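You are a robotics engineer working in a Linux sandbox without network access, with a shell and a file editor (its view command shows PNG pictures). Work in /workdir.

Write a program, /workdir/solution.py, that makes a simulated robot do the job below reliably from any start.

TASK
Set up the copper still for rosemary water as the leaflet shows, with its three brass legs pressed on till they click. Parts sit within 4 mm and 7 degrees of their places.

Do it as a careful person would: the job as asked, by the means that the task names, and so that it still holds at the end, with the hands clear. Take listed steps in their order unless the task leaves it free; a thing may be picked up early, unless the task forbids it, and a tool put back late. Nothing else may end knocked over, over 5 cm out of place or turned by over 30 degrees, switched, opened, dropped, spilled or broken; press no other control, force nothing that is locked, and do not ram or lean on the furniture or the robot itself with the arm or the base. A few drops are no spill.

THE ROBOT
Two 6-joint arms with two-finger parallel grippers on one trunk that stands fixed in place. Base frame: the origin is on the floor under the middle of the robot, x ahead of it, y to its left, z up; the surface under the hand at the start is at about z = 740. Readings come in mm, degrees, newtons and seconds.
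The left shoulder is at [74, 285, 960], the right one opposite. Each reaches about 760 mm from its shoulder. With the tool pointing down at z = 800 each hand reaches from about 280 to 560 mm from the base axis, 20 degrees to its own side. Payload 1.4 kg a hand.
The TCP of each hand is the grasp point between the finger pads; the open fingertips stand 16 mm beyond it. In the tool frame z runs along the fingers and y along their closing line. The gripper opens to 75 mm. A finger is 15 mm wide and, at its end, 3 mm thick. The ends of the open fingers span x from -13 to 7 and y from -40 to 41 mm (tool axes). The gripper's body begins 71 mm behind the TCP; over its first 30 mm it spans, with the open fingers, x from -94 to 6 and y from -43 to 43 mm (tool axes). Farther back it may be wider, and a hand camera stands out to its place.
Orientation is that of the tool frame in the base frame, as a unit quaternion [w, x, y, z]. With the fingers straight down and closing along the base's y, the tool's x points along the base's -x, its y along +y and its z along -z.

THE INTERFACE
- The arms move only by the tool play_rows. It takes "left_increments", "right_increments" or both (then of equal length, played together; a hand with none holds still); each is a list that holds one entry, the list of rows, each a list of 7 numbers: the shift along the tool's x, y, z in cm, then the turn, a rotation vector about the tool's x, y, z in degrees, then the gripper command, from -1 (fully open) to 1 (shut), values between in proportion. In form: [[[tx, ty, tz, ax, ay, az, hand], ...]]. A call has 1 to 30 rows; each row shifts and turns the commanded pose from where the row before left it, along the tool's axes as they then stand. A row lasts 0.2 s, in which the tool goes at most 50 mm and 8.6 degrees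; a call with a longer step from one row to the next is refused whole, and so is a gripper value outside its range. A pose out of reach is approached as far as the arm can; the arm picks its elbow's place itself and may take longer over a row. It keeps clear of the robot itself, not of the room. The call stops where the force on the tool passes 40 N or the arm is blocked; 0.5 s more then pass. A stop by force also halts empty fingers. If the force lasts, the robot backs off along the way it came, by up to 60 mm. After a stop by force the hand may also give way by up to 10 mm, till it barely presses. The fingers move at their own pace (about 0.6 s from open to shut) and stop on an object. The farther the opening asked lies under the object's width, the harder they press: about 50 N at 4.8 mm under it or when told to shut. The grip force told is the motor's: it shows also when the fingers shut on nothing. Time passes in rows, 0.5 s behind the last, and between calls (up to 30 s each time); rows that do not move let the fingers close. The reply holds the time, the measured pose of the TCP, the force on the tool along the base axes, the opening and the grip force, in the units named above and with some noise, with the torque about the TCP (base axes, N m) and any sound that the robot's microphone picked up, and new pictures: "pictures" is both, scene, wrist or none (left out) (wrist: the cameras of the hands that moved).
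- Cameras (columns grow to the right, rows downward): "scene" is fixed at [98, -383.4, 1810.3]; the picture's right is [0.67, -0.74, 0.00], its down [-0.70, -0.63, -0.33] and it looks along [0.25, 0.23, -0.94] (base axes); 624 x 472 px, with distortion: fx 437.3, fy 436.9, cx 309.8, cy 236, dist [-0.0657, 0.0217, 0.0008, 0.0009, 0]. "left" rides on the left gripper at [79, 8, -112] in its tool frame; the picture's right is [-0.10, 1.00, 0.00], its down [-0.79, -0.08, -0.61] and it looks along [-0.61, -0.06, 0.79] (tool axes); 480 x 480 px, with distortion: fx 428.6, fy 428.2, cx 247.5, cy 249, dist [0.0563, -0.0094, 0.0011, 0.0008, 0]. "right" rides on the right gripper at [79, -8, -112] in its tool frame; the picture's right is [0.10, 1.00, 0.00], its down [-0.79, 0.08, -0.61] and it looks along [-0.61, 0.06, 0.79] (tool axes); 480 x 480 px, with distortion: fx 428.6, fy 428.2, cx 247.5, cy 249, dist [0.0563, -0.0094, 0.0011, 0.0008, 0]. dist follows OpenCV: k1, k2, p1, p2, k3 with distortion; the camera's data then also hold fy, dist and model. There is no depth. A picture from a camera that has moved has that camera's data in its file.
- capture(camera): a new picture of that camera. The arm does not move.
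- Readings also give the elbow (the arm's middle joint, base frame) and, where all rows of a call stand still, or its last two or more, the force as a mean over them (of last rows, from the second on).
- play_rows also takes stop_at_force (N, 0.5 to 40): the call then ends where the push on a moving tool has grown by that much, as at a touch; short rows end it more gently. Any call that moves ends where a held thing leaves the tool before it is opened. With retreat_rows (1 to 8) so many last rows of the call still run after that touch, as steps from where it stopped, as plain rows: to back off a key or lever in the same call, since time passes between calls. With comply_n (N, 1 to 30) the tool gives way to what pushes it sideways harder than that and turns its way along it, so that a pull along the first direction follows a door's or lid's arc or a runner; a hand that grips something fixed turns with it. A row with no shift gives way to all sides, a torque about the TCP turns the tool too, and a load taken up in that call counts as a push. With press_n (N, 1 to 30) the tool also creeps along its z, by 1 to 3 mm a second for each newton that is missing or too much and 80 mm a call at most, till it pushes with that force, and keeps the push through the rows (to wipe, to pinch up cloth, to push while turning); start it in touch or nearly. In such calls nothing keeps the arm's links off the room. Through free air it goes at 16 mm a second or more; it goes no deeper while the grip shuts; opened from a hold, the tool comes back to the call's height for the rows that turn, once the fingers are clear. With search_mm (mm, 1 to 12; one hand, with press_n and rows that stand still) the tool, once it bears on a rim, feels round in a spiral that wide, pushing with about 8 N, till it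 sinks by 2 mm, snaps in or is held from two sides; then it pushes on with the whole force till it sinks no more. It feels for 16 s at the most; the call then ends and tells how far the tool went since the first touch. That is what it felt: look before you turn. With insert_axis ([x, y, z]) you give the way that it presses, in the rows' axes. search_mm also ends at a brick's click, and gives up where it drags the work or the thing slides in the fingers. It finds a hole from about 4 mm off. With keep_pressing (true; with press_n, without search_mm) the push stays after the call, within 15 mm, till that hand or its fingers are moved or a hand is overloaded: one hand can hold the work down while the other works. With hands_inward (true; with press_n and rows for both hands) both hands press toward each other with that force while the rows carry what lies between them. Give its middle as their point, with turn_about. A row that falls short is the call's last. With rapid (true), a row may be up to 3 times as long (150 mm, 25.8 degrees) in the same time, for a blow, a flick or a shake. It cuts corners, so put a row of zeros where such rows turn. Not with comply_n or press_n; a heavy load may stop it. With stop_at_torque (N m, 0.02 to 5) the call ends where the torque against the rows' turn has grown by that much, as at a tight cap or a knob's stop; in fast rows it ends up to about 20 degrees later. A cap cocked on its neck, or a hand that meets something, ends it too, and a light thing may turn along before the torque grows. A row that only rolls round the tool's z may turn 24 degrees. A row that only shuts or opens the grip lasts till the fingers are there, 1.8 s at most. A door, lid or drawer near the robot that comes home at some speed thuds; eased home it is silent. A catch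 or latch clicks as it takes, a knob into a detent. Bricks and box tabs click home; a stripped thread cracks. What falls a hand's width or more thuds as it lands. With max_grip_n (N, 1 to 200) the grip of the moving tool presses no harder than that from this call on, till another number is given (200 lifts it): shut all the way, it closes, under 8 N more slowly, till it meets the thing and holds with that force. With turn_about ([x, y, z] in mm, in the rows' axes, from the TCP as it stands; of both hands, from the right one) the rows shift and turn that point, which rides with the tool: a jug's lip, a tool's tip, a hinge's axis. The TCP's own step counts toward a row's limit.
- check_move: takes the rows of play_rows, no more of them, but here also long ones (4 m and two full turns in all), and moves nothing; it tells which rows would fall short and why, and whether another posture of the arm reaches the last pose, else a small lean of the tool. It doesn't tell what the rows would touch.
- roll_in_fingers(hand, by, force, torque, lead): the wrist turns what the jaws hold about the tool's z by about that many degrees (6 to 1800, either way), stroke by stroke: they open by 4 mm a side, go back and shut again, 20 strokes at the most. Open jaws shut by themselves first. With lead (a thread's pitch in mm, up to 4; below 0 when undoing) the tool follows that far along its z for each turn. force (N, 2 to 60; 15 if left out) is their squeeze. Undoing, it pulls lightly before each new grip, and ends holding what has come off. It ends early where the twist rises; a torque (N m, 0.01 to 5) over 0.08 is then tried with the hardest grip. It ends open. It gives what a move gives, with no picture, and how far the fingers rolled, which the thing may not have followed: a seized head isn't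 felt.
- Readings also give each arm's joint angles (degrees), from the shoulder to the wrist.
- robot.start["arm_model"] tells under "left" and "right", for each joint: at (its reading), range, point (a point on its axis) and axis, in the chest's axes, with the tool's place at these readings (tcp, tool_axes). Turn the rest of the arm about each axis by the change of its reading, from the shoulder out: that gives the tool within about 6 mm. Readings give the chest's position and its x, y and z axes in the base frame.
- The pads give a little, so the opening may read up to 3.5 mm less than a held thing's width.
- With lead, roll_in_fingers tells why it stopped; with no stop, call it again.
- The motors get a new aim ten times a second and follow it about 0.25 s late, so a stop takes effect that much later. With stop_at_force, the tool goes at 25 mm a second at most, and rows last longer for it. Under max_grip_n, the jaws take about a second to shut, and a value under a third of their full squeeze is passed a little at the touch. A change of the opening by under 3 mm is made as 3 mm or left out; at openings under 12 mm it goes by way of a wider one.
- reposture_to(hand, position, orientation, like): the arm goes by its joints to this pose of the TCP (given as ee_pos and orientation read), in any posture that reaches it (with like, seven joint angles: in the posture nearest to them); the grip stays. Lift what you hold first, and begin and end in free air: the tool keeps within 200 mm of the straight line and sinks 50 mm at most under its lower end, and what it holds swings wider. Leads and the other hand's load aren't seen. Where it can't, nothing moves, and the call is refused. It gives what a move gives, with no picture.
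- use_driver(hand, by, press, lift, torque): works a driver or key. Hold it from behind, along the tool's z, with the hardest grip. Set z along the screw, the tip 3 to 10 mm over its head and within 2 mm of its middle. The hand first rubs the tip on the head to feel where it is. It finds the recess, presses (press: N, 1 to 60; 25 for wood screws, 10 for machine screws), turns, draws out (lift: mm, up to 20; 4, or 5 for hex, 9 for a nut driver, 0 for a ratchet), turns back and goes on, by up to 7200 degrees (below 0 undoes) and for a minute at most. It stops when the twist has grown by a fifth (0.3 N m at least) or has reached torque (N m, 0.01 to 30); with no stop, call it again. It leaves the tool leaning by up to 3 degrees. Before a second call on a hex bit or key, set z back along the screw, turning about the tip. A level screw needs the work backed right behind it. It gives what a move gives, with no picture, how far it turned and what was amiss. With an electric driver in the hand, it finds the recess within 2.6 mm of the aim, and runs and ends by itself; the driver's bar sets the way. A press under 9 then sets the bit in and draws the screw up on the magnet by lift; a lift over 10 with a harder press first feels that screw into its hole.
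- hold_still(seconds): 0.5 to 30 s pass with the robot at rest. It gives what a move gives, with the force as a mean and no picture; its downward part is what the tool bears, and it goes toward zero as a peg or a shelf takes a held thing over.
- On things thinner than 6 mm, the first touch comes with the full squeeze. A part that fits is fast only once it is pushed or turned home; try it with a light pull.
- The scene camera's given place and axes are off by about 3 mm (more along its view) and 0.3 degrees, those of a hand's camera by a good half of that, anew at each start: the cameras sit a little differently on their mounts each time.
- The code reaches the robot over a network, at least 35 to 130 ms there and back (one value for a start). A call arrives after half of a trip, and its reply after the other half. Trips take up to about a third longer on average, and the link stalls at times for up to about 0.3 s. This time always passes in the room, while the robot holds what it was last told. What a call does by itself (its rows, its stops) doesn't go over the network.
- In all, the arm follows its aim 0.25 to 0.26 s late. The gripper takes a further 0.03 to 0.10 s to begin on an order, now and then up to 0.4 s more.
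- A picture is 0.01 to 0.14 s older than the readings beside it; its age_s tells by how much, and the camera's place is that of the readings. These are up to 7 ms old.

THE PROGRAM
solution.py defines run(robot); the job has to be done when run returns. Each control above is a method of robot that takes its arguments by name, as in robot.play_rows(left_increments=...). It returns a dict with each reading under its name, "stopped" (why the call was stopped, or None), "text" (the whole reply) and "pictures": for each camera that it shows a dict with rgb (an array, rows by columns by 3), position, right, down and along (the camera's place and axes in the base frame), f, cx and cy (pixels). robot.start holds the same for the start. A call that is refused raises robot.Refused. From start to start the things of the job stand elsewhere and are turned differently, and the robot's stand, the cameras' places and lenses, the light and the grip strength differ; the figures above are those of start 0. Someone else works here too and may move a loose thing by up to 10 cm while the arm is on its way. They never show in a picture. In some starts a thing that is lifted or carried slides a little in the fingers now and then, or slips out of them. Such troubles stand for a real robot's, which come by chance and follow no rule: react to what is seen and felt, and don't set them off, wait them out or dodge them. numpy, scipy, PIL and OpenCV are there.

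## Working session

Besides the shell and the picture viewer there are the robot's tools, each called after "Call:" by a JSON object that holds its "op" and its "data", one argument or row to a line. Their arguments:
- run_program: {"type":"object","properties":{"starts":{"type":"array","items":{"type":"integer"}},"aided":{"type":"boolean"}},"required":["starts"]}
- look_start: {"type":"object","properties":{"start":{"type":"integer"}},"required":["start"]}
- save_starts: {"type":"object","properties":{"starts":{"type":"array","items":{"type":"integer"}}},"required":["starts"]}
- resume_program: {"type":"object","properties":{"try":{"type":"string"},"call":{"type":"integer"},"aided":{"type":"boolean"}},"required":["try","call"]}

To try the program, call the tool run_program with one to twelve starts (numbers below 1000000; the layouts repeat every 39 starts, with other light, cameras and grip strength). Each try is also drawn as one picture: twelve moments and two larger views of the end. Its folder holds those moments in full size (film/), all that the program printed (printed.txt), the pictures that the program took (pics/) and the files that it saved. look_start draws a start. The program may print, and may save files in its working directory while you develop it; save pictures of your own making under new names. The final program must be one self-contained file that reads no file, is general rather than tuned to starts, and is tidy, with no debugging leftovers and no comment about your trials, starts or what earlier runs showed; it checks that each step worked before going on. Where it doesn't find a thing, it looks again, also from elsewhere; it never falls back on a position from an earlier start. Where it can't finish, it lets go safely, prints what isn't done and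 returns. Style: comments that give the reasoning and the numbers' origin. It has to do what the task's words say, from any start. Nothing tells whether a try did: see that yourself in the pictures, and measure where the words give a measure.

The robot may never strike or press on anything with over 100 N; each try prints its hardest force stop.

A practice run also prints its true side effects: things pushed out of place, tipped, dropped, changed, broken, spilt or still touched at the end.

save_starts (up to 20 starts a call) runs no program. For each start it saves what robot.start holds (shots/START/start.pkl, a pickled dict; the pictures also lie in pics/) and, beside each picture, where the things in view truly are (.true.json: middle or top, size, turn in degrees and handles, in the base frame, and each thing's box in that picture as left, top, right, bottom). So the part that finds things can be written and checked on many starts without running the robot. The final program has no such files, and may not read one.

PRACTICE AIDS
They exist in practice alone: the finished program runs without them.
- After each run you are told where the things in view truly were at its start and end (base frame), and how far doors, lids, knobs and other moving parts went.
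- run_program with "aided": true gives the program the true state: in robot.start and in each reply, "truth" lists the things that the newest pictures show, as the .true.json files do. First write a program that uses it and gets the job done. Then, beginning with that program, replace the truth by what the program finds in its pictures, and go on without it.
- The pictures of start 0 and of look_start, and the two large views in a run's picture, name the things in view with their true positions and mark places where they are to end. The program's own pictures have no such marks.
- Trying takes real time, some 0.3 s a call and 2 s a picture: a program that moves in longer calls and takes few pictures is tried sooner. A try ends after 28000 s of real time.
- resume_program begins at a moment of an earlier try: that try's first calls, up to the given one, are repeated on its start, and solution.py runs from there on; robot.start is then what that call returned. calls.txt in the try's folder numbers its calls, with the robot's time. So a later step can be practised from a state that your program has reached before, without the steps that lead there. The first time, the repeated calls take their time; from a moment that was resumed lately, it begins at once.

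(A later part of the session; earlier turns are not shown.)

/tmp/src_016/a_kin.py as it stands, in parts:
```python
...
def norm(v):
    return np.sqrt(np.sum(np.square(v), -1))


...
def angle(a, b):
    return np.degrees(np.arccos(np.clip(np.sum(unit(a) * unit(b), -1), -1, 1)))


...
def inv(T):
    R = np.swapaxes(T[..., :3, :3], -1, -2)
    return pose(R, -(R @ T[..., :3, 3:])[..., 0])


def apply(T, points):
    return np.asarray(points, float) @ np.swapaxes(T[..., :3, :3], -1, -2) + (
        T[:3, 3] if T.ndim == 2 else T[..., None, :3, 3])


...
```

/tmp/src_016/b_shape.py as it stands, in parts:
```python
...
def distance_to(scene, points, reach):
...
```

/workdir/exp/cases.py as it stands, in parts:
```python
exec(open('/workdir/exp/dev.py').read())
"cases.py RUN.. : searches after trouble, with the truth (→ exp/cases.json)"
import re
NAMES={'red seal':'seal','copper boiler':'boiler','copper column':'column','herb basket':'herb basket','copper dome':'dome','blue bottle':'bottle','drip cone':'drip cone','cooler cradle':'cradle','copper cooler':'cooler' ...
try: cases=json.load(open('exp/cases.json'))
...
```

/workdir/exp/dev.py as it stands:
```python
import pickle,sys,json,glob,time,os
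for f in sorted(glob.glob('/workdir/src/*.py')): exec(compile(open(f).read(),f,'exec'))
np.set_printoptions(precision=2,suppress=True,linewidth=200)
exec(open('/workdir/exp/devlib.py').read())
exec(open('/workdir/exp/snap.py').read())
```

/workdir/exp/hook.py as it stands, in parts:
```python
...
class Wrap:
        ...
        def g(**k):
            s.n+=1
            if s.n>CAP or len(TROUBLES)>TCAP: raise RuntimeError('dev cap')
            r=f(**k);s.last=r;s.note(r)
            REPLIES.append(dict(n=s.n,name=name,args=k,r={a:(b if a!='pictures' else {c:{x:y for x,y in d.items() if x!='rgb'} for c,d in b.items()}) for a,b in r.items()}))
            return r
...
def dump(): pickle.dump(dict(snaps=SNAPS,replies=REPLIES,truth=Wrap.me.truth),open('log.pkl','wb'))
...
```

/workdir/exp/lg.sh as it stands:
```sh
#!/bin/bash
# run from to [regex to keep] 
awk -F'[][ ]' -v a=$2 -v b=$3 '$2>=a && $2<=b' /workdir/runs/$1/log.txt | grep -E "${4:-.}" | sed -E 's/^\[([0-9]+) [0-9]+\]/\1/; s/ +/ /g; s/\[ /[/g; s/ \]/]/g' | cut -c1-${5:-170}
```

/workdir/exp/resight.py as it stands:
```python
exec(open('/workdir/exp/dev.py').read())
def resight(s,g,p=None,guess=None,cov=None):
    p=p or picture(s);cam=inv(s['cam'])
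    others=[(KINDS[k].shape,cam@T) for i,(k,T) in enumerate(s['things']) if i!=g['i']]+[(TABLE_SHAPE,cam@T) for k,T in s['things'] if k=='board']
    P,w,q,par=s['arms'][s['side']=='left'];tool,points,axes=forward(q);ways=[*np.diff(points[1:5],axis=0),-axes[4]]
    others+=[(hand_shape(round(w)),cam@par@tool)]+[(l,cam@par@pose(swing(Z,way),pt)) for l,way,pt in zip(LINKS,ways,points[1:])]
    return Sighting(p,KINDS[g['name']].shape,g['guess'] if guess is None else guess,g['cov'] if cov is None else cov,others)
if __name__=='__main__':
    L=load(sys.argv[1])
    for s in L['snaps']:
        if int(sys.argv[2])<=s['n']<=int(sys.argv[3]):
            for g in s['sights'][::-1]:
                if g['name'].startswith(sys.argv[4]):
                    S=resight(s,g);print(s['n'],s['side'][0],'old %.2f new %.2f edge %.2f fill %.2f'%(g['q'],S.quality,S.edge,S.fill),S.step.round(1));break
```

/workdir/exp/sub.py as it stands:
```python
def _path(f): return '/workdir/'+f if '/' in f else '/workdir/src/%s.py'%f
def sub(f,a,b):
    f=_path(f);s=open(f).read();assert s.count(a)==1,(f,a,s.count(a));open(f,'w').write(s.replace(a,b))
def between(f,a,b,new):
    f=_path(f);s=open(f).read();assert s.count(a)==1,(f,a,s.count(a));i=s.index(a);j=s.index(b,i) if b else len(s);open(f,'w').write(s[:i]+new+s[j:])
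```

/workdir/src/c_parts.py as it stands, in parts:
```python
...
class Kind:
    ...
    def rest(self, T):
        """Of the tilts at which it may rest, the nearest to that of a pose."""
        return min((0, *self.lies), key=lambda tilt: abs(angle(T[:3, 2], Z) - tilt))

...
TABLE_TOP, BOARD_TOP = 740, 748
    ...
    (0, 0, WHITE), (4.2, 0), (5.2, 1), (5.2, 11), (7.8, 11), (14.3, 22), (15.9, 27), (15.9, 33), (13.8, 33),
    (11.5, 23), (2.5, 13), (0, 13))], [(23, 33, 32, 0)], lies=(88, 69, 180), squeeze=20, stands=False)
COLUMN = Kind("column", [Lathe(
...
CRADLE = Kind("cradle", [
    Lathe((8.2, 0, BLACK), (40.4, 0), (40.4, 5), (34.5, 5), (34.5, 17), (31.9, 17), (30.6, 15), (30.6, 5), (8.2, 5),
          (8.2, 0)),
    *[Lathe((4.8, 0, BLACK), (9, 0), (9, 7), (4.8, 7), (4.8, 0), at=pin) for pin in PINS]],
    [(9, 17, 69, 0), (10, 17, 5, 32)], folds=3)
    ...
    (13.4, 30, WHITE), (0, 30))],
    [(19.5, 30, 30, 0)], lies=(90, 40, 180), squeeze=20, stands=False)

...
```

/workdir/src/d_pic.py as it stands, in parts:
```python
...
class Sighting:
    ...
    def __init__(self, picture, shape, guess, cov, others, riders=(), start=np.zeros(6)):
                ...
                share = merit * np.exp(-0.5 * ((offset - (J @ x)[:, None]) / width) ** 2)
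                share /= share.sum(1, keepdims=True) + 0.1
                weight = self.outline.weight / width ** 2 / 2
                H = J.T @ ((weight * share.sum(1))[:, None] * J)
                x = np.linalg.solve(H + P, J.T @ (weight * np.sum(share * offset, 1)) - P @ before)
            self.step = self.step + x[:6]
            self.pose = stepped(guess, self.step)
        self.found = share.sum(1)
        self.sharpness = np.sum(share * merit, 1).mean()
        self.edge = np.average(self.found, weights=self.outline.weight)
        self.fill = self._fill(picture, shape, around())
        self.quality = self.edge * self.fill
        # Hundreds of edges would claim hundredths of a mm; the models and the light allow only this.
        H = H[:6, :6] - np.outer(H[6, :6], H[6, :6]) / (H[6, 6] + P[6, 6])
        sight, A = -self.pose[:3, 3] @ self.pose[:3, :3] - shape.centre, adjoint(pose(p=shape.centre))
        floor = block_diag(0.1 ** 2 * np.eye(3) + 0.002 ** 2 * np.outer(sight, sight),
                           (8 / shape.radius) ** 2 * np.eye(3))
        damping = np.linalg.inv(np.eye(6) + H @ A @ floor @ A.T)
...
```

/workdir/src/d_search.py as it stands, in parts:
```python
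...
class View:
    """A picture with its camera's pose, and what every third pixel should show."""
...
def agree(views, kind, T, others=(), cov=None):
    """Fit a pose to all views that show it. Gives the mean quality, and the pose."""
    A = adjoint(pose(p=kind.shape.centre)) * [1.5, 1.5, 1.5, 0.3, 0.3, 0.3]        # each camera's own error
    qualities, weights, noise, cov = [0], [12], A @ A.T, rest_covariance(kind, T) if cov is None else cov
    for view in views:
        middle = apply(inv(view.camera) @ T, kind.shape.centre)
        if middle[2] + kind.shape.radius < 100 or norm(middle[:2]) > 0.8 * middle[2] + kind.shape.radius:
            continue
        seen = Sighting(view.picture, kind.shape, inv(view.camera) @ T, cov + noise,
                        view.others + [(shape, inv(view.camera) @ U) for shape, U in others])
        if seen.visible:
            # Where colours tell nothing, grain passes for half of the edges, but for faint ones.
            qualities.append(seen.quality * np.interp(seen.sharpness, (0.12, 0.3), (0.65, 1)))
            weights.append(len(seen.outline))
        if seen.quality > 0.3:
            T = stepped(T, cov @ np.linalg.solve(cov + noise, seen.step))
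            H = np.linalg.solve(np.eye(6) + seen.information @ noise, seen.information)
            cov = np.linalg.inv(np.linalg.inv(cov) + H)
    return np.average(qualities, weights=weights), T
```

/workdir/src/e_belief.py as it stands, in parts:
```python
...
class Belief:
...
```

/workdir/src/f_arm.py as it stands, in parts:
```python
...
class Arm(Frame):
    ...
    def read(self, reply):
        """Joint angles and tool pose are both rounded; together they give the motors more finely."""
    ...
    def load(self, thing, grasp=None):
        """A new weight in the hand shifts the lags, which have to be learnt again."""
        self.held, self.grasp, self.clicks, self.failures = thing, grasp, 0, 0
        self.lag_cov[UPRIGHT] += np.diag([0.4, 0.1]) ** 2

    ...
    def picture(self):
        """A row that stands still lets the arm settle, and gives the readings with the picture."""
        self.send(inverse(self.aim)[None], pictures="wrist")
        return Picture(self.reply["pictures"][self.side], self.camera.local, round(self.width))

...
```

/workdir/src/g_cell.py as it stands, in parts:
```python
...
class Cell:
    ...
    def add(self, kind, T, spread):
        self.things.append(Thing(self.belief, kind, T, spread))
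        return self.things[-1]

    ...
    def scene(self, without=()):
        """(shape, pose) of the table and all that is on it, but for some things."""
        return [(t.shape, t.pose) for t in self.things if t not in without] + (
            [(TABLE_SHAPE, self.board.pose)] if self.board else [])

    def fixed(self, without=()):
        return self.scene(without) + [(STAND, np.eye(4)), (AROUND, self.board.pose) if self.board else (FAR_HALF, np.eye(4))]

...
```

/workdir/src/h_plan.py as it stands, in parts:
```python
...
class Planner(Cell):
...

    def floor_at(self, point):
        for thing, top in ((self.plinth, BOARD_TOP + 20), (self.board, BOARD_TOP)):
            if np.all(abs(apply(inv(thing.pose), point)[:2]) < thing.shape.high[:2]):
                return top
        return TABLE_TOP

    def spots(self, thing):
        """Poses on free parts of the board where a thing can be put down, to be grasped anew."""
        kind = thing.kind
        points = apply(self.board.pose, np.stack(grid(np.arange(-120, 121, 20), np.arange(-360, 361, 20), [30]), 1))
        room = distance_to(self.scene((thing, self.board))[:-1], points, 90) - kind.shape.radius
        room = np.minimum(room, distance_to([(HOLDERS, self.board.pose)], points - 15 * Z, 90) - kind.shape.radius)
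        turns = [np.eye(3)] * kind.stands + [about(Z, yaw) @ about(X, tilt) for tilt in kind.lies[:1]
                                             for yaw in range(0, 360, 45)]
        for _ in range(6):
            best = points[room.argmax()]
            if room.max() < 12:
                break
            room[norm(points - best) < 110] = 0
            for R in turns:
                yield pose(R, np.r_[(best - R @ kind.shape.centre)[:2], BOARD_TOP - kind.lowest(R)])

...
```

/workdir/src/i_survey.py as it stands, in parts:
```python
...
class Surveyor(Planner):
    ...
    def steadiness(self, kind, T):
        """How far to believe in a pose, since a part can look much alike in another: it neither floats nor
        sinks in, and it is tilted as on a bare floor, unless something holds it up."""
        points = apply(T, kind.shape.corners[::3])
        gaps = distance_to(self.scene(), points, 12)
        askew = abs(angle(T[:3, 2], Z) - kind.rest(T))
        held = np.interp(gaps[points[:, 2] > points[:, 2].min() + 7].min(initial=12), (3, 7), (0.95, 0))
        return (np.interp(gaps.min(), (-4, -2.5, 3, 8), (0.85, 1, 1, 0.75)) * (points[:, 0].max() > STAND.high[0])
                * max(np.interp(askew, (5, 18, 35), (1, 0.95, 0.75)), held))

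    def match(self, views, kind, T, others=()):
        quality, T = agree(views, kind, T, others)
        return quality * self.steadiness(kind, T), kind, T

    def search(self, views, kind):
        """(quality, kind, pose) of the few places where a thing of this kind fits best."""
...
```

```bash
cd /workdir && python - <<'EOF'
import json
exec(open('/workdir/exp/sub.py').read())
c=json.load(open('exp/cases.json'))
c=[x for x in c if not(x['run']=='028_start52' and x['a']>1200) and not (x['run']=='028_start55' and x['a']>1860)]
c+=[dict(run='028_start52',a=919,b=956,kind='thermometer',centre=[555,-339,763],tilt=90),dict(run='027_start86',a=950,b=1000,kind='thermometer',centre=[465,-304,763],tilt=180),
dict(run='027_start94',a=1114,b=1139,kind='thermometer',centre=[420,-338,763],tilt=180),dict(run='027_start91',a=700,b=733,kind='thermometer',centre=[490,-372,763],tilt=90),dict(run='027_start80',a=371,b=396,kind='drip cone',centre=[447,-328,764],tilt=71)]
json.dump(c,open('exp/cases.json','w'))
sub('c_parts','lies=(90, 40, 180)','lies=(90, 55, 180)')
sub('c_parts','lies=(88, 69, 180)','lies=(88, 67, 180)')
between('h_plan','    def floor_at(self, point):','    def spots','''    def floor_at(self, points):
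        """The height of what lies under each point: table, board or plinth (from a little within their edges)."""
        tops = [np.where(np.all(abs(apply(inv(thing.pose), points)[..., :2]) < thing.shape.high[:2] - 3, -1), top, TABLE_TOP)
                for thing, top in ((self.plinth, BOARD_TOP + 20), (self.board, BOARD_TOP))]
        return np.maximum(*tops)

''')
between('i_survey','        points = apply(T, kind.shape.corners[::3])','    def match','''        points = apply(T, kind.shape.corners[::3])
        gaps, sunk = distance_to(self.scene(), points, 12), np.max(self.floor_at(points) - points[:, 2])
        askew = abs(angle(T[:3, 2], Z) - kind.rest(T))
        held = np.interp(gaps[points[:, 2] > points[:, 2].min() + 7].min(initial=12), (3, 7), (0.95, 0))
        within_reach = distance_to(self.fixed()[-2:], points + 50 * Z, 1).max() > 0
        return (np.interp(gaps.min(), (3, 8), (1, 0.75)) * np.interp(sunk, (3.5, 9), (1, 0.7)) * within_reach
                * max(np.interp(askew, (5, 18, 35), (1, 0.95, 0.75)), held))

''')
sub('d_pic','''        self.sharpness = np.sum(share * merit, 1).mean()
''','''        self.sharpness = np.sum(share * merit, 1).mean()
''')
sub('d_search','''    return np.average(qualities, weights=weights), T
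''','''    EV[:] = evidence, sum(weights)
    return np.average(qualities, weights=weights), T
EV=[]
''')
sub('d_search','''            weights.append(len(seen.outline))
''','''            weights.append(len(seen.outline))
            evidence += len(seen.outline) * (seen.sharpness - 0.15)
''')
sub('d_search','''    for view in views:
        middle = apply(inv(view.camera) @ T''','''    evidence = 0
    for view in views:
        middle = apply(inv(view.camera) @ T''')
EOF
cat > exp/bench.py <<'EOF'
exec(open('/workdir/exp/dev.py').read())
"bench.py part parts [kinds]: the searches of exp/cases.json"
KINDS={k.name:k for k in list(globals().values()) if isinstance(k,Kind)}
cases=[c for c in json.load(open('/workdir/exp/cases.json')) if len(sys.argv)<4 or c['kind'] in sys.argv[3:] or '-'+c['kind'] not in sys.argv[3:] and sys.argv[3][0]=='-']
def setup(c):
    L=load(c['run']);K=KINDS[c['kind']];S=[s for s in L['snaps'] if c['a']<=s['n']<=c['b']]
    C=Surveyor.__new__(Surveyor);C.belief=Belief();C.things=[];C.board=None
    for k,T in S[-1]['things']:
        if k!=K.name or k in('leg','seal') and norm(apply(T,K.shape.centre)-c['centre'])>20:
            t=C.add(KINDS[k],T,np.zeros(6))
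            if k in('board','plinth'): setattr(C,k,t)
    S=[s for s in S if not any(g['name']!='plinth' for g in s['sights'])] or S
    return C,K,S,[View(picture(s),s['cam'],C.fixed()) for s in S]
if __name__=='__main__':
  for c in cases[int(sys.argv[1])::int(sys.argv[2])]:
    C,K,S,V=setup(c);t0=time.process_time();out=[]
    for q,_,T in C.search(V,K):
        q,_,T=C.match(V[::-1],K,T)
        ok=norm((apply(T,K.shape.centre)-c['centre']))<(16 if K is CRADLE else 11) and abs(angle(T[:3,2],Z)-c['tilt'])<12
        out.append((q,EV[0]*C.steadiness(K,T),ok,angle(T[:3,2],Z),norm(apply(T,K.shape.centre)-c['centre'])))
    good=[o for o in out if o[2]];bad=[o for o in out if not o[2]]
    f=lambda L,k:'%.2f/%3.0f'%max(L,key=lambda o:o[k])[:2]+' t%3.0f d%2.0f'%max(L,key=lambda o:o[k])[3:] if L else '-'
    print(c['run'][2:].replace('_start',':'),c['a'],K.name[:4],c['tilt'],'| good',f(good,0),'| bad',f(bad,0),'|',f(bad,1),'%dv %.0fs'%(len(V),time.process_time()-t0),flush=True)
EOF
cat > exp/b2.sh <<'EOF'
#!/bin/bash
cd /workdir; (python exp/bench.py 0 2 "$@" > /tmp/a.txt 2>&1 & python exp/bench.py 1 2 "$@" > /tmp/b.txt 2>&1; wait); sort -k3,3 -k1,2 /tmp/a.txt /tmp/b.txt
EOF
chmod +x exp/b2.sh; exp/b2.sh
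```

```text
8:54 253 bott 0 | good 0.69/272 t  0 d 3 | bad 0.27/ 33 t 91 d17 | 0.27/ 33 t 91 d17 7v 2s
8:47 997 coil 90 | good 0.67/171 t 90 d 6 | bad - | - 6v 1s
8:52 919 coil 84 | good 0.56/166 t 84 d 7 | bad - | - 7v 1s
8:89 998 coil 90 | good 0.62/124 t 90 d 3 | bad - | - 7v 1s
8:52 428 colu 90 | good 0.70/397 t 90 d 1 | bad - | - 6v 2s
8:54 844 crad 0 | good 0.68/942 t  0 d16 | bad - | - 7v 2s
8:89 856 crad 0 | good 0.73/975 t  0 d11 | bad - | - 6v 1s
8:47 637 dome 124 | good 0.74/218 t124 d 7 | bad - | - 6v 1s
7:80 371 drip 71 | good 0.82/294 t 71 d 1 | bad 0.51/ 84 t 91 d12 | 0.51/ 84 t 91 d12 7v 4s
8:41 379 drip 0 | good 0.79/189 t  0 d 5 | bad 0.69/143 t 19 d 7 | 0.69/143 t 19 d 7 6v 4s
8:41 426 drip 0 | good 0.77/240 t  1 d 5 | bad 0.53/119 t 30 d10 | 0.53/119 t 30 d10 7v 4s
8:47 340 drip 66 | good 0.75/193 t 67 d 5 | bad 0.35/ 39 t102 d 5 | 0.35/ 39 t102 d 5 7v 2s
8:47 496 herb 0 | good 0.56/185 t  0 d 6 | bad - | - 5v 2s
8:55 439 herb 58 | good 0.38/136 t 58 d 4 | bad - | - 6v 2s
8:54 632 leg 90 | good 0.67/141 t 90 d 3 | bad 0.09/-26 t 94 d20 | 0.09/-26 t 94 d20 7v 1s
8:55 1544 pipe 0 | good 0.69/376 t  0 d 2 | bad - | - 6v 1s
8:52 296 seal 21 | good 0.63/184 t 21 d 2 | bad - | - 7v 0s
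8:89 393 seal 0 | good 0.59/ 94 t  2 d 3 | bad - | - 5v 0s
7:86 950 ther 180 | good 0.53/119 t179 d 2 | bad 0.62/105 t  1 d13 | 0.62/105 t  1 d13 7v 5s
7:91 700 ther 90 | good 0.62/137 t 90 d 2 | bad 0.41/ 44 t 54 d 4 | 0.41/ 44 t 54 d 4 5v 4s
7:94 1114 ther 180 | good 0.57/162 t179 d 3 | bad 0.63/121 t  7 d 3 | 0.63/121 t  7 d 3 8v 5s
8:41 1101 ther 180 | good 0.58/199 t178 d 6 | bad 0.39/  9 t176 d333 | 0.32/ 56 t 33 d20 7v 5s
8:41 1133 ther 180 | good 0.54/ 77 t177 d 7 | bad 0.48/ 40 t  3 d15 | 0.48/ 40 t  3 d15 5v 3s
8:41 1159 ther 180 | good 0.58/128 t179 d 5 | bad 0.44/ 45 t 59 d 7 | 0.44/ 45 t 59 d 7 4v 3s
8:47 1190 ther 90 | good 0.52/ 66 t 92 d 5 | bad 0.40/ 50 t 90 d14 | 0.40/ 50 t 90 d14 5v 4s
8:47 1228 ther 90 | good 0.55/ 93 t 91 d 5 | bad 0.41/ 75 t 90 d14 | 0.41/ 75 t 90 d14 7v 5s
8:47 997 ther 90 | good 0.53/ 36 t 92 d 5 | bad 0.45/ 47 t 91 d13 | 0.45/ 47 t 91 d13 6v 3s
8:52 919 ther 90 | good - | bad 0.39/ 53 t 43 d21 | 0.39/ 53 t 43 d21 8v 5s
8:55 1640 ther 180 | good 0.53/ 82 t179 d 2 | bad 0.56/ 55 t 55 d 9 | 0.56/ 55 t 55 d 9 5v 3s
8:55 1830 ther 180 | good 0.63/ 97 t179 d 3 | bad 0.40/ 47 t 61 d15 | 0.40/ 47 t 61 d15 7v 6s
8:89 1190 ther 180 | good 0.59/102 t180 d 4 | bad 0.50/ 51 t 45 d 7 | 0.50/ 51 t 45 d 7 5v 2s
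8:89 1255 ther 56 | good 0.26/ 13 t 65 d10 | bad 0.39/ 29 t 77 d14 | 0.29/ 40 t103 d 5 6v 5s
8:89 1297 ther 56 | good 0.58/155 t 57 d 3 | bad 0.31/ 40 t 57 d12 | 0.31/ 61 t173 d 8 7v 6s
```

```bash
cd /workdir && cat exp/resall.py; exp/lg.sh 028_start55 1660 1830 'see . therm' 60 | awk '{printf "%s%s:%s ", $1,$3,$6} END {print ""}'; exp/lg.sh 028_start54 1060 1130 'see . therm' 60 | awk '{printf "%s%s:%s ", $1,$3,$6} END {print ""}'; exp/lg.sh 028_start47 1130 1310 'see . therm|TROUB|plan|reach' 70 | awk '/see/{printf "%s%s:%s ", $1,$3,$6; next} {print ""; print}'
```

```text
exec(open('/workdir/exp/resight.py').read().split("if __name__")[0])
"resall.py kind RUN... : old and new quality of all sightings"
for run in sys.argv[2:]:
    L=load(run);o=[];n=[]
    for s in L['snaps']:
        for g in s['sights'][:]:
            if g['name'].startswith(sys.argv[1]):
                S=resight(s,g);o.append(g['q']);n.append(S.quality);break
    print(run,' '.join('%d>%d'%(100*a,100*b) for a,b in zip(o,n)))
1662r:0.44 1662r:0.62 1666r:0.29 1666r:0.67 1670r:0.33 1670r:0.61 1673r:0.39 1673r:0.53 1676r:0.48 1679r:0.47 1682r:0.43 1682r:0.43 1687r:0.46 1691l:0.15 1691l:0.53 1695l:0.39 1695l:0.53 1701r:0.36 1701r:0.50 1702l:0.19 1702l:0.65 1712r:0.50 1713l:0.46 1719r:0.34 1719r:0.54 1728r:0.22 1728r:0.45 1729l:0.15 1737r:0.23 1737r:0.46 1738l:0.14 1738l:0.44 1756r:0.21 1756r:0.27 1757l:0.24 1757l:0.45 1767r:0.29 1767r:0.28 1768l:0.38 1768l:0.70 1784r:0.20 1784r:0.32 1785l:0.08 1785l:0.73 1791r:0.20 1791r:0.27 1792l:0.64 1802r:0.19 1802r:0.23 1803l:0.39 1803l:0.73 1809r:0.25 1809r:0.42 1810l:0.22 1810l:0.39 1820r:0.43 1820r:0.41 1821l:0.10 1821l:0.31 1825r:0.42 1825r:0.40 1826l:0.17 1826l:0.33 1829r:0.38 1829r:0.40 
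1081r:0.75 1085r:0.67 1088r:0.51 1091r:0.57 1096r:0.73 1100l:0.73 1104l:0.77 1107r:0.75 1108l:0.79 1112r:0.76 1113l:0.71 1116r:0.67 

1130 plan thermometer 5.15 right 40 30 15 False [371.57 -202.68 761.47
1136r:0.41 1136r:0.42 1136the:otherwise 
1136 plan thermometer 5.4 right 60 30 16 False [371.65 -201.32 760.48]
1139r:0.36 1139r:0.42 1143r:0.25 1143r:0.36 1146r:0.22 1146r:0.34 
1148 TROUBLE the thermometer is not where it was
1151r:0.34 1151r:0.36 
1151 plan thermometer 5.69 left 50 30 13 False [371.61 -201.22 760.41]
1157l:0.29 1157l:0.34 1161l:0.24 1161l:0.32 
1161 TROUBLE the thermometer is not where it was
1167r:0.36 1167r:0.39 
1167 plan thermometer 6.07 right 80 30 16 False [371.63 -201.17 760.31
1170r:0.34 1170r:0.38 1174r:0.28 1174r:0.39 1177r:0.37 1177r:0.51 
1177 reach [5.76 7.25 -6.]
1180r:0.32 1180r:0.39 
1180 reach [-3.79 -3.3 0.97]
1183r:0.33 1183r:0.42 
1183 reach [3.63 1.27 -2.89]
1186r:0.28 1186r:0.31 
1186 reach [-0.1 -1.34 -1.84]

1189 TROUBLE the fingers shut to 0 mm on the thermometer

1206 plan thermometer 9.94 right 60 30 18 False [380.33 -197.52 760.37
1209r:0.49 1213r:0.59 1216r:0.51 
1216 reach [-3.08 -0.32 -1.03]
1219r:0.52 
1219 reach [-3.21 1.1 -2.37]
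1222r:0.54 
1222 reach [5.08 0.33 1.]
1225r:0.55 
1225 reach [3.99 0.05 1.32]

1227 TROUBLE the fingers do not get round the thermometer

1250 plan thermometer 10.12 right 60 30 18 False [379.73 -197.34 761.0
1253r:0.50 1257r:0.58 1260r:0.52 
1260 reach [-2.73 0.17 -0.97]
1263r:0.52 
1263 reach [1.35 -0.04 -0.57]
1266r:0.55 1271r:0.76 1275l:0.83 1279l:0.85 1285r:0.74 1286l:0.81 1292r:0.75 1293l:0.82 1297r:0.72 1298l:0.79 1301r:0.80 
```

```bash
cd /workdir; ls; wc -l src/*.py exp/hook.py; cat src/d_search.py
```

```text
__pycache__
exp
geo.py
old
pics
runs
shots
solution.py
src
start0
v
   169 src/a_kin.py
   238 src/b_shape.py
   147 src/c_parts.py
   272 src/d_pic.py
   114 src/d_search.py
    75 src/e_belief.py
   244 src/f_arm.py
   213 src/g_cell.py
   147 src/h_plan.py
   227 src/i_survey.py
   361 src/j_build.py
   109 exp/hook.py
  2316 total


# ----------------------------------------------------------------------------------------------
# Searching: colour tells where a thing may be and how it may lie, then its edges decide.
# ----------------------------------------------------------------------------------------------
class View:
    """A picture with its camera's pose, and what every third pixel should show."""
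    UV = np.stack(grid(np.arange(1.0, 480, 3), np.arange(1.0, 480, 3))[::-1], 1)
    SIDE = 160

    def __init__(self, picture, camera, scene):
        self.picture, self.camera, self.others = picture, camera, []
        self.rays, self.open = picture.rays(self.UV).astype(np.float32), picture.clear(self.UV)
        self.distance, self.material = np.full(len(self.UV), np.inf), np.full(len(self.UV), OTHER)
        self.include(scene)

    def include(self, scene):
        scene = [(shape, inv(self.camera) @ T) for shape, T in scene]
        distance, material, _ = trace(scene, self.rays)
        self.material = np.where(distance < self.distance, material, self.material)
        self.distance, self.others = np.minimum(distance, self.distance), self.others + scene

    def evidence(self):
        """For each material and pixel, by how much it fits better than what should be there."""
        likeness = likeness_table()[:, self.picture.bin[1::3, 1::3].ravel()]
        floor = np.where(self.material <= TABLE, likeness[:WOOD].max(0), likeness[self.material, np.arange(len(self.UV))])
        weight = self.open * np.where(self.material <= WOOD, 1, 0.6 * (self.material < OTHER))     # parts are less plain
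        return ((likeness - floor) * weight).reshape(-1, self.SIDE, self.SIDE)

    def shows(self, points):
        """Whether a small thing at each point would be in plain view."""
        at = apply(inv(self.camera), points)
        uv = self.picture.project(at)
        u, v = np.clip(uv // 3, 0, self.SIDE - 1).astype(int).T
        free = self.picture.clear(uv[:, None] + 20 * direction(np.arange(0, 360, 60))[:, :2]).all(1)
        return free & (at[:, 2] > 50) & (norm(at) < np.minimum(self.distance[v * self.SIDE + u] + 20, 540))

    def resting(self, kind, R, uv, floor_at):
        """The pose in which a thing, turned by R, rests with its middle at a pixel."""
        eye, ray = self.camera[:3, 3], self.camera[:3, :3] @ self.picture.rays(np.asarray(uv, float))
        middle, height = eye + ray * (BOARD_TOP - eye[2]) / ray[2], R[2] @ kind.shape.centre - kind.lowest(R)
        for _ in range(2):
            middle = eye + ray * (floor_at(middle) + height - eye[2]) / ray[2]
        return pose(R, middle - R @ kind.shape.centre)

    def guesses(self, kind, floor_at):
        """(overlap, pose) for the likeliest attitudes at each patch of the kind's colours."""
        evidence, shape, attitudes = self.evidence(), kind.shape, kind.attitudes()
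        patches = np.maximum(evidence[list(kind.colours)].max(0), 0)
        if np.sum(patches > 0.5) < 12:
            return
        scale = self.picture.focal[0] / 3 * shape.radius        # coarse pixels, times the distance
        smooth = cv2.GaussianBlur(patches ** 2, (0, 0), 0.4 * scale / np.median(self.distance[patches.ravel() > 0.5]))
        peaks = np.flatnonzero((smooth == cv2.dilate(smooth, np.ones((9, 9)))) & (smooth > 0.05))
        for peak in peaks[np.argsort(-smooth.ravel()[peaks])[:5]]:
            if (self.camera[2, :3] @ self.rays[peak]) > -0.25:
                continue
            found = []
            for R in attitudes:
                T = inv(self.camera) @ self.resting(kind, R, self.UV[peak], floor_at)
                radius = scale / apply(T, shape.centre)[2]
                around = np.stack(grid(*[np.unique(np.linspace(-1.2, 1.2, 25) * radius // 1)] * 2), 1)
                shifts = np.stack(grid(*[np.unique(np.linspace(-0.6, 0.6, 13) * radius // 1)] * 2), 1)
                around = around[norm(around) < 1.2 * radius]
                distance, material, _ = trace([(shape, T)], self.picture.rays(self.UV[peak] + 3 * around))
                inside = distance < np.inf
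                u, v = np.clip(self.UV[peak] // 3 + around[:, None] + shifts, 0, self.SIDE - 1).astype(int).T
                gain = evidence[material[inside], v[:, inside], u[:, inside]].sum(1)
                gain = (gain - 0.6 * patches[v[:, ~inside], u[:, ~inside]].sum(1)) / max(inside.sum(), 1)
                found.append((gain.max(), R, self.UV[peak] + 3 * shifts[gain.argmax()]))
            for gain, R, uv in best_of_each(found, lambda find: kind.rest(find[1]), 3):
                if gain > 0.08:
                    yield gain, self.resting(kind, R, uv, floor_at)


def best_of_each(items, group, count):
    """Of items that begin with their score, the best few of each group, the best first."""
    chosen = []
    for item in sorted(items, key=lambda item: -item[0]):
        if sum(group(other) == group(item) for other in chosen) < count:
            chosen.append(item)
    return chosen


def rest_covariance(kind, T):
    """Of a pose that rests on the floor, or with one side on the board's edge (by up to 17 degrees)."""
    reach = 0.1 * kind.shape.radius
    A = adjoint(pose(T[:3, :3].T, kind.shape.centre)) * [reach, reach, 2.5, 7, 7, 7]
    return A @ A.T


def agree(views, kind, T, others=(), cov=None):
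    """Fit a pose to all views that show it. Gives the mean quality, and the pose."""
    A = adjoint(pose(p=kind.shape.centre)) * [1.5, 1.5, 1.5, 0.3, 0.3, 0.3]        # each camera's own error
    qualities, weights, noise, cov = [0], [12], A @ A.T, rest_covariance(kind, T) if cov is None else cov
    evidence = 0
    for view in views:
        middle = apply(inv(view.camera) @ T, kind.shape.centre)
        if middle[2] + kind.shape.radius < 100 or norm(middle[:2]) > 0.8 * middle[2] + kind.shape.radius:
            continue
        seen = Sighting(view.picture, kind.shape, inv(view.camera) @ T, cov + noise,
                        view.others + [(shape, inv(view.camera) @ U) for shape, U in others])
        if seen.visible:
            # Where colours tell nothing, grain passes for half of the edges, but for faint ones.
            qualities.append(seen.quality * np.interp(seen.sharpness, (0.12, 0.3), (0.65, 1)))
            weights.append(len(seen.outline))
            evidence += len(seen.outline) * (seen.sharpness - 0.15)
        if seen.quality > 0.3:
            T = stepped(T, cov @ np.linalg.solve(cov + noise, seen.step))
            H = np.linalg.solve(np.eye(6) + seen.information @ noise, seen.information)
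            cov = np.linalg.inv(np.linalg.inv(cov) + H)
    EV[:] = evidence, sum(weights)
    return np.average(qualities, weights=weights), T
EV=[]
```

```bash
cd /workdir; cat src/i_survey.py
```

```text
# ----------------------------------------------------------------------------------------------
# Finding things: the plinth, then by it the arms' errors, then the board, then the parts.
# ----------------------------------------------------------------------------------------------
def overlapping(a, b):
    """Whether two (kind, pose) would be the same object; one of other colours may lie in or on it."""
    centres = [apply(T, kind.shape.centre) for kind, T in (a, b)]
    return bool(a[0].colours & b[0].colours) and (
        norm((centres[0] - centres[1])[:2]) < 0.6 * (a[0].shape.high[1] + b[0].shape.high[1]) + 4)


class Surveyor(Planner):
    def view(self, arm, target, wish=lambda sight, q: 0):
        """Look down at a point from high enough to pass over whatever is not known yet."""
        self.park(self.other(arm))
        choices = self.viewpoint(arm, target, (290, 340, 400, 470), (40, 50, 60, 70, 80), lambda sight, q: (
            wish(sight, q) + 3 * (1 - sight[:, 2]) + abs(q[:, 5]) / 100), (self.plinth,))
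        if not self.visit(arm, choices):
            return []
        picture = arm.picture()
        if self.plinth:
            self.look(arm, self.plinth, picture=picture)
        return [View(picture, arm.camera.pose, self.fixed() * bool(self.board) + self.other(arm).body())]

    def find_plinth(self):
        """It stands level on the board, which fixes the room's height and upright for the filter."""
        self.things, self.plinth = [], None
        plinth = Thing(self.belief, PLINTH, np.eye(4), np.zeros(6))
        for (x, y), arm in itertools.product(((480, -40), (400, -120), (560, 60), (560, -160), (400, 120)), self.arms):
            target, along = np.r_[self.random.normal((x, y), 15), BOARD_TOP], np.zeros(3)
            for _ in range(3):      # once a part of it shows, look at its middle, with its length across the picture
                fits = []
                for view in self.view(arm, target, lambda sight, q: 4 * abs(sight @ along)):
                    view.include([(TABLE_SHAPE, on(300, 0, BOARD_TOP))])
                    for _, T in sorted(view.guesses(PLINTH, lambda point: BOARD_TOP), key=lambda guess: -guess[0])[:6]:
                        plinth.reset(None, T, [20, 20, 0.3, 0.1, 0.1, 5])
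                        fits.append((self.sight(arm, view.picture, plinth), T))
                fits = [fit for fit in fits if fit[0].quality > 0.5]
                if not fits:
                    break
                sighting, T = max(fits, key=lambda fit: fit[0].quality)
                # With one ring alone in view, it would fit as well turned half round that ring.
                rings = apply(sighting.pose, np.array([BIG_RING, SMALL_RING])[:, :3, 3])
                if sighting.quality > 0.62 and view.picture.clear(view.picture.project(rings)).all():
                    plinth.reset(None, T, [300, 300, 0.3, 0.1, 0.1, 50])    # the guess came from this same picture
                    self.accept(arm, plinth, sighting)
                    self.things, self.plinth, self.placed["plinth"] = [plinth], plinth, plinth
                    return
                along, target = (arm.camera.pose @ sighting.pose)[:3, [0, 3]].T
        raise Trouble("the plinth is not to be seen")

    def calibrate(self, arm):
        """Six sightings of the plinth, from postures as unlike as may be, pin the arm's errors down."""
        postures, views, missed = [arm.joints], [], 0
        for attempt in range(20):
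            self.park(self.other(arm))
            choices = self.viewpoint(
                arm, self.plinth.middle, (290, 350, 420), (35, 50, 65, 80), spins=(-35, 0, 35), without=(self.plinth,),
                wish=lambda sight, q: -norm((q[:, None] - postures) * [1.5, 1, 1, 1, 1, 0.7]).min(1) / 25 * (attempt > 0))
            if not self.visit(arm, choices):
                break
            postures.append(arm.joints)
            picture = arm.picture()
            sighting = self.sight(arm, picture, self.plinth)
            if sighting.quality > 0.6 and sighting.surprise < 50:
                self.accept(arm, self.plinth, sighting)
                views, missed = views + [View(picture, arm.camera.pose, self.other(arm).body())], 0
            elif (missed := missed + 1) % 3 == 0:       # an earlier fit was wrong, or the plinth was moved
                self.belief.cov[arm.slots, arm.slots] += Arm.SPREADS.ravel() ** 2
                self.find_plinth()
                postures, views = [arm.joints], []
            if len(views) == 6:
                return views[2:]
        raise Trouble(f"the {arm.side} hand's camera does not make out the plinth")

    def find_board(self, views):
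        """The rectangle of the board's size that holds the most of its colour; it lies square to the robot."""
        for arm, sign in zip(self.arms[::-1], (-1, 1)):
            for ahead in (-130, 20):
                views += self.view(arm, self.plinth.middle + [ahead, 380 * sign, 0])
        x, y = np.arange(100, 800, 4), np.arange(-700, 700, 4)
        points = np.stack(grid(x, y, [BOARD_TOP]), 1)
        votes, counts = np.zeros((2, len(points)))
        for view in views:
            at = apply(inv(view.camera), points)
            uv = view.picture.project(at)
            seen = view.picture.clear(uv) & (at[:, 2] > 50) & (norm(at) < 700)
            mat, table = (view.picture.likeness(np.full(len(uv), material), uv) for material in (MAT, TABLE))
            votes, counts = votes + seen * (mat - table), counts + seen
        size = (BOARD.shape.high[1::-1] / 2).round().astype(int) + 1
        total = cv2.blur((votes / np.maximum(counts, 1)).reshape(len(x), len(y)), tuple(size), borderType=0)
        T = pose(p=points[total.argmax()] - 8 * Z)
        self.board = self.add(BOARD, T, [0.5, 0.5, 0.1, 0.02, 0.02, 0.1])
        cov = np.diag([8, 8, 0.3, 0.1, 0.1, 1.5]) ** 2
        self.board.local = agree(views, BOARD, T, [(PLINTH.shape, self.plinth.pose), (TABLE_SHAPE, T)], cov)[1]
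        for view in views:
            view.include(self.fixed())
        return views

    def cover(self, views, near, reach, aside):
        """More views, until they show all of the table within `reach` of a point."""
        cells = apply(self.board.pose, np.stack(grid(np.arange(-190, 290, 24), np.arange(-528, 529, 24), [35]), 1))
        cells = cells[(distance_to(self.fixed(), cells, 10) > 5) & (norm((cells - near)[:, :2]) < reach)]
        more = []
        while True:
            for view in views + more:
                cells = cells[~view.shows(cells)]
            if not len(cells):
                return more
            arm = self.arms[not np.any(cells[:, 1] > 0)]
            own = cells[(cells[:, 1] > 0) == (arm.side == "left")]
            crowd = norm(own[:, None] - own) < 110
            target = own[crowd[crowd.sum(1).argmax()]].mean(0)
            target = own[norm(own - target).argmin()]
            toward = direction(heading(arm.parent.pose[:3, 3] - target) + aside, 55)
            more += self.view(arm, target, lambda sight, q: angle(sight, toward) / 15 * bool(aside))
            cells = cells[norm(cells - target) > 40]

    def steadiness(self, kind, T):
        """How far to believe in a pose, since a part can look much alike in another: it neither floats nor
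        sinks in, and it is tilted as on a bare floor, unless something holds it up."""
        points = apply(T, kind.shape.corners[::3])
        gaps, sunk = distance_to(self.scene(), points, 12), np.max(self.floor_at(points) - points[:, 2])
        askew = abs(angle(T[:3, 2], Z) - kind.rest(T))
        held = np.interp(gaps[points[:, 2] > points[:, 2].min() + 7].min(initial=12), (3, 7), (0.95, 0))
        within_reach = distance_to(self.fixed()[-2:], points + 50 * Z, 1).max() > 0
        return (np.interp(gaps.min(), (3, 8), (1, 0.75)) * np.interp(sunk, (3.5, 9), (1, 0.7)) * within_reach
                * max(np.interp(askew, (5, 18, 35), (1, 0.95, 0.75)), held))

    def match(self, views, kind, T, others=()):
        quality, T = agree(views, kind, T, others)
        return quality * self.steadiness(kind, T), kind, T

    def search(self, views, kind):
        """(quality, kind, pose) of the few places where a thing of this kind fits best."""
        # One attitude looks much like another in colour, so each way of resting gets its share of the fits.
        guesses = [(gain, T, view) for view in views for gain, T in view.guesses(kind, self.floor_at)]
        fits = [(*self.match([view], kind, T), view) for _, T, view in best_of_each(guesses, lambda g: kind.rest(g[1]), 12)]
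        distinct = []
        for quality, _, T, view in sorted(fits, key=lambda fit: -fit[0]):
            if quality > 0.2 and not any(norm(apply(T, kind.shape.centre) - apply(U, kind.shape.centre)) < 10
                                         and angle(T[:3, 2], U[:3, 2]) < 25 for _, U, _ in distinct):
                distinct.append((quality, T, view))
        return [self.match([first] + [view for view in views if view is not first], kind, T)
                for quality, T, first in best_of_each(distinct, lambda fit: kind.rest(fit[1]), 3)
                if quality > 0.6 * distinct[0][0]]

    def identify(self, kinds, views):
        """Add the things of these kinds that the views show, after one more look at each from another side."""
        def choose(finds, least):
            chosen, wanted = [], list(kinds)
            for quality, kind, T in sorted(finds, key=lambda find: -find[0]):
                taken = chosen + [(t.kind, t.pose) for t in self.loose()]
                if quality > least and kind in wanted and not any(overlapping((kind, T), other) for other in taken):
                    chosen.append((kind, T))
                    wanted.remove(kind)
            return chosen

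        finds = [find for kind in dict.fromkeys(kinds) for find in self.search(views, kind)]
        likely = choose(finds, 0.3)
        for kind, T in sorted(likely, key=lambda find: find[1][1, 3]):
            target, others = apply(T, kind.shape.centre), [(k.shape, U) for k, U in likely if U is not T]
            known = [unit(view.camera[:3, 3] - target) for view in views if view.shows(target[None])[0]] or [Z]
            views += self.view(self.arms[bool(target[1] < 0)], target, lambda sight, q: (
                2 * np.isfinite(trace([(shape, shifted(U, -target)) for shape, U in others], sight)[0])
                - np.minimum(angle(sight[:, None], np.array(known)).min(1), 40) / 12))
        finds = [self.match(views[::-1], kind, T, [(k.shape, U) for k, U in likely if not overlapping((kind, T), (k, U))])
                 for quality, kind, T in finds if quality > 0.25]
        trace_("finds", *["%s %.2f %s %.0f (%.2f);" % (k.name, q, apply(T, k.shape.centre).round(), angle(T[:3, 2], Z), self.steadiness(k, T)) for q, k, T in sorted(finds, key=lambda f: -f[0])[:30]])
        sure = choose(finds, 0.38)
        for kind, T in sure:
            self.add(kind, T, np.zeros(6)).doubt([2, 2, 1.5, 3, 3, kind.folds], pose(p=kind.shape.centre))
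            kinds.remove(kind)
            for view in views:
                view.include([(kind.shape, T)])
        return bool(sure)

    def locate(self, kinds, near, views=()):
        """Search for things: round a point, then all over the table, then again from either side."""
        for arm in self.arms:
            self.park(arm)
        views, self.keep_out = list(views), [(UNSEEN, np.eye(4))]
        try:
            for reach, aside in ((140, 0), (2000, 0), (2000, 50), (2000, -50))[len(kinds) > 2:]:
                if kinds:
                    views = views[-30:] + self.cover([] if aside else views, near, reach, aside)
                while kinds and self.identify(kinds, views):    # each thing found makes its neighbours plainer
                    pass
        finally:
            self.keep_out = []

    def confirm(self, things):
        """Look at things from up to three sides. Gives those that were not found."""
        missing = [thing for thing in things if not thing.fast]
        for thing in things:
            sides = [Z]
            while thing in missing and len(sides) < 4:
                arms = sorted(self.arms, key=lambda arm: norm(arm.parent.pose[:3, 3] - thing.middle))
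                arm = next((arm for arm in arms if not arm.held), arms[0])
                self.park(self.other(arm))
                if not self.visit(arm, self.viewpoint(
                        arm, thing.middle, (240, 300, 380), (20, 35, 50, 65, 80), without=(thing,),
                        wish=lambda sight, q: -np.minimum(angle(sight[:, None], np.array(sides)).min(1), 45) / 15)):
                    break
                sides.append(unit(arm.camera.pose[:3, 3] - thing.middle))
                found = self.look(arm, *dict.fromkeys([self.plinth, *missing]))
                missing = [other for other in missing if not found.get(other)]
        return missing

    def follow_plinth(self):
        """It has been shifted, with all that is on it."""
        self.plinth.doubt([50, 50, 0, 0, 0, 15])
        self.keep_out = [(UNSEEN, on(0, 0, 160))]
        try:
            for arm, aside in itertools.product(self.arms, (0, 80, -80)):
                if self.view(arm, self.plinth.middle + aside * Y) and self.belief.relation(self.plinth, self.board)[1][0, 0] < 25:
                    return
        finally:
            self.keep_out = []
        raise Trouble("the plinth is not to be seen")

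    def survey(self):
        self.keep_out = [(UNSEEN, np.eye(4))]
        self.find_plinth()
        views = self.find_board([view for arm in self.arms for view in self.calibrate(arm)])
        self.locate([step.kind for step in STEPS], self.plinth.middle, views)
```

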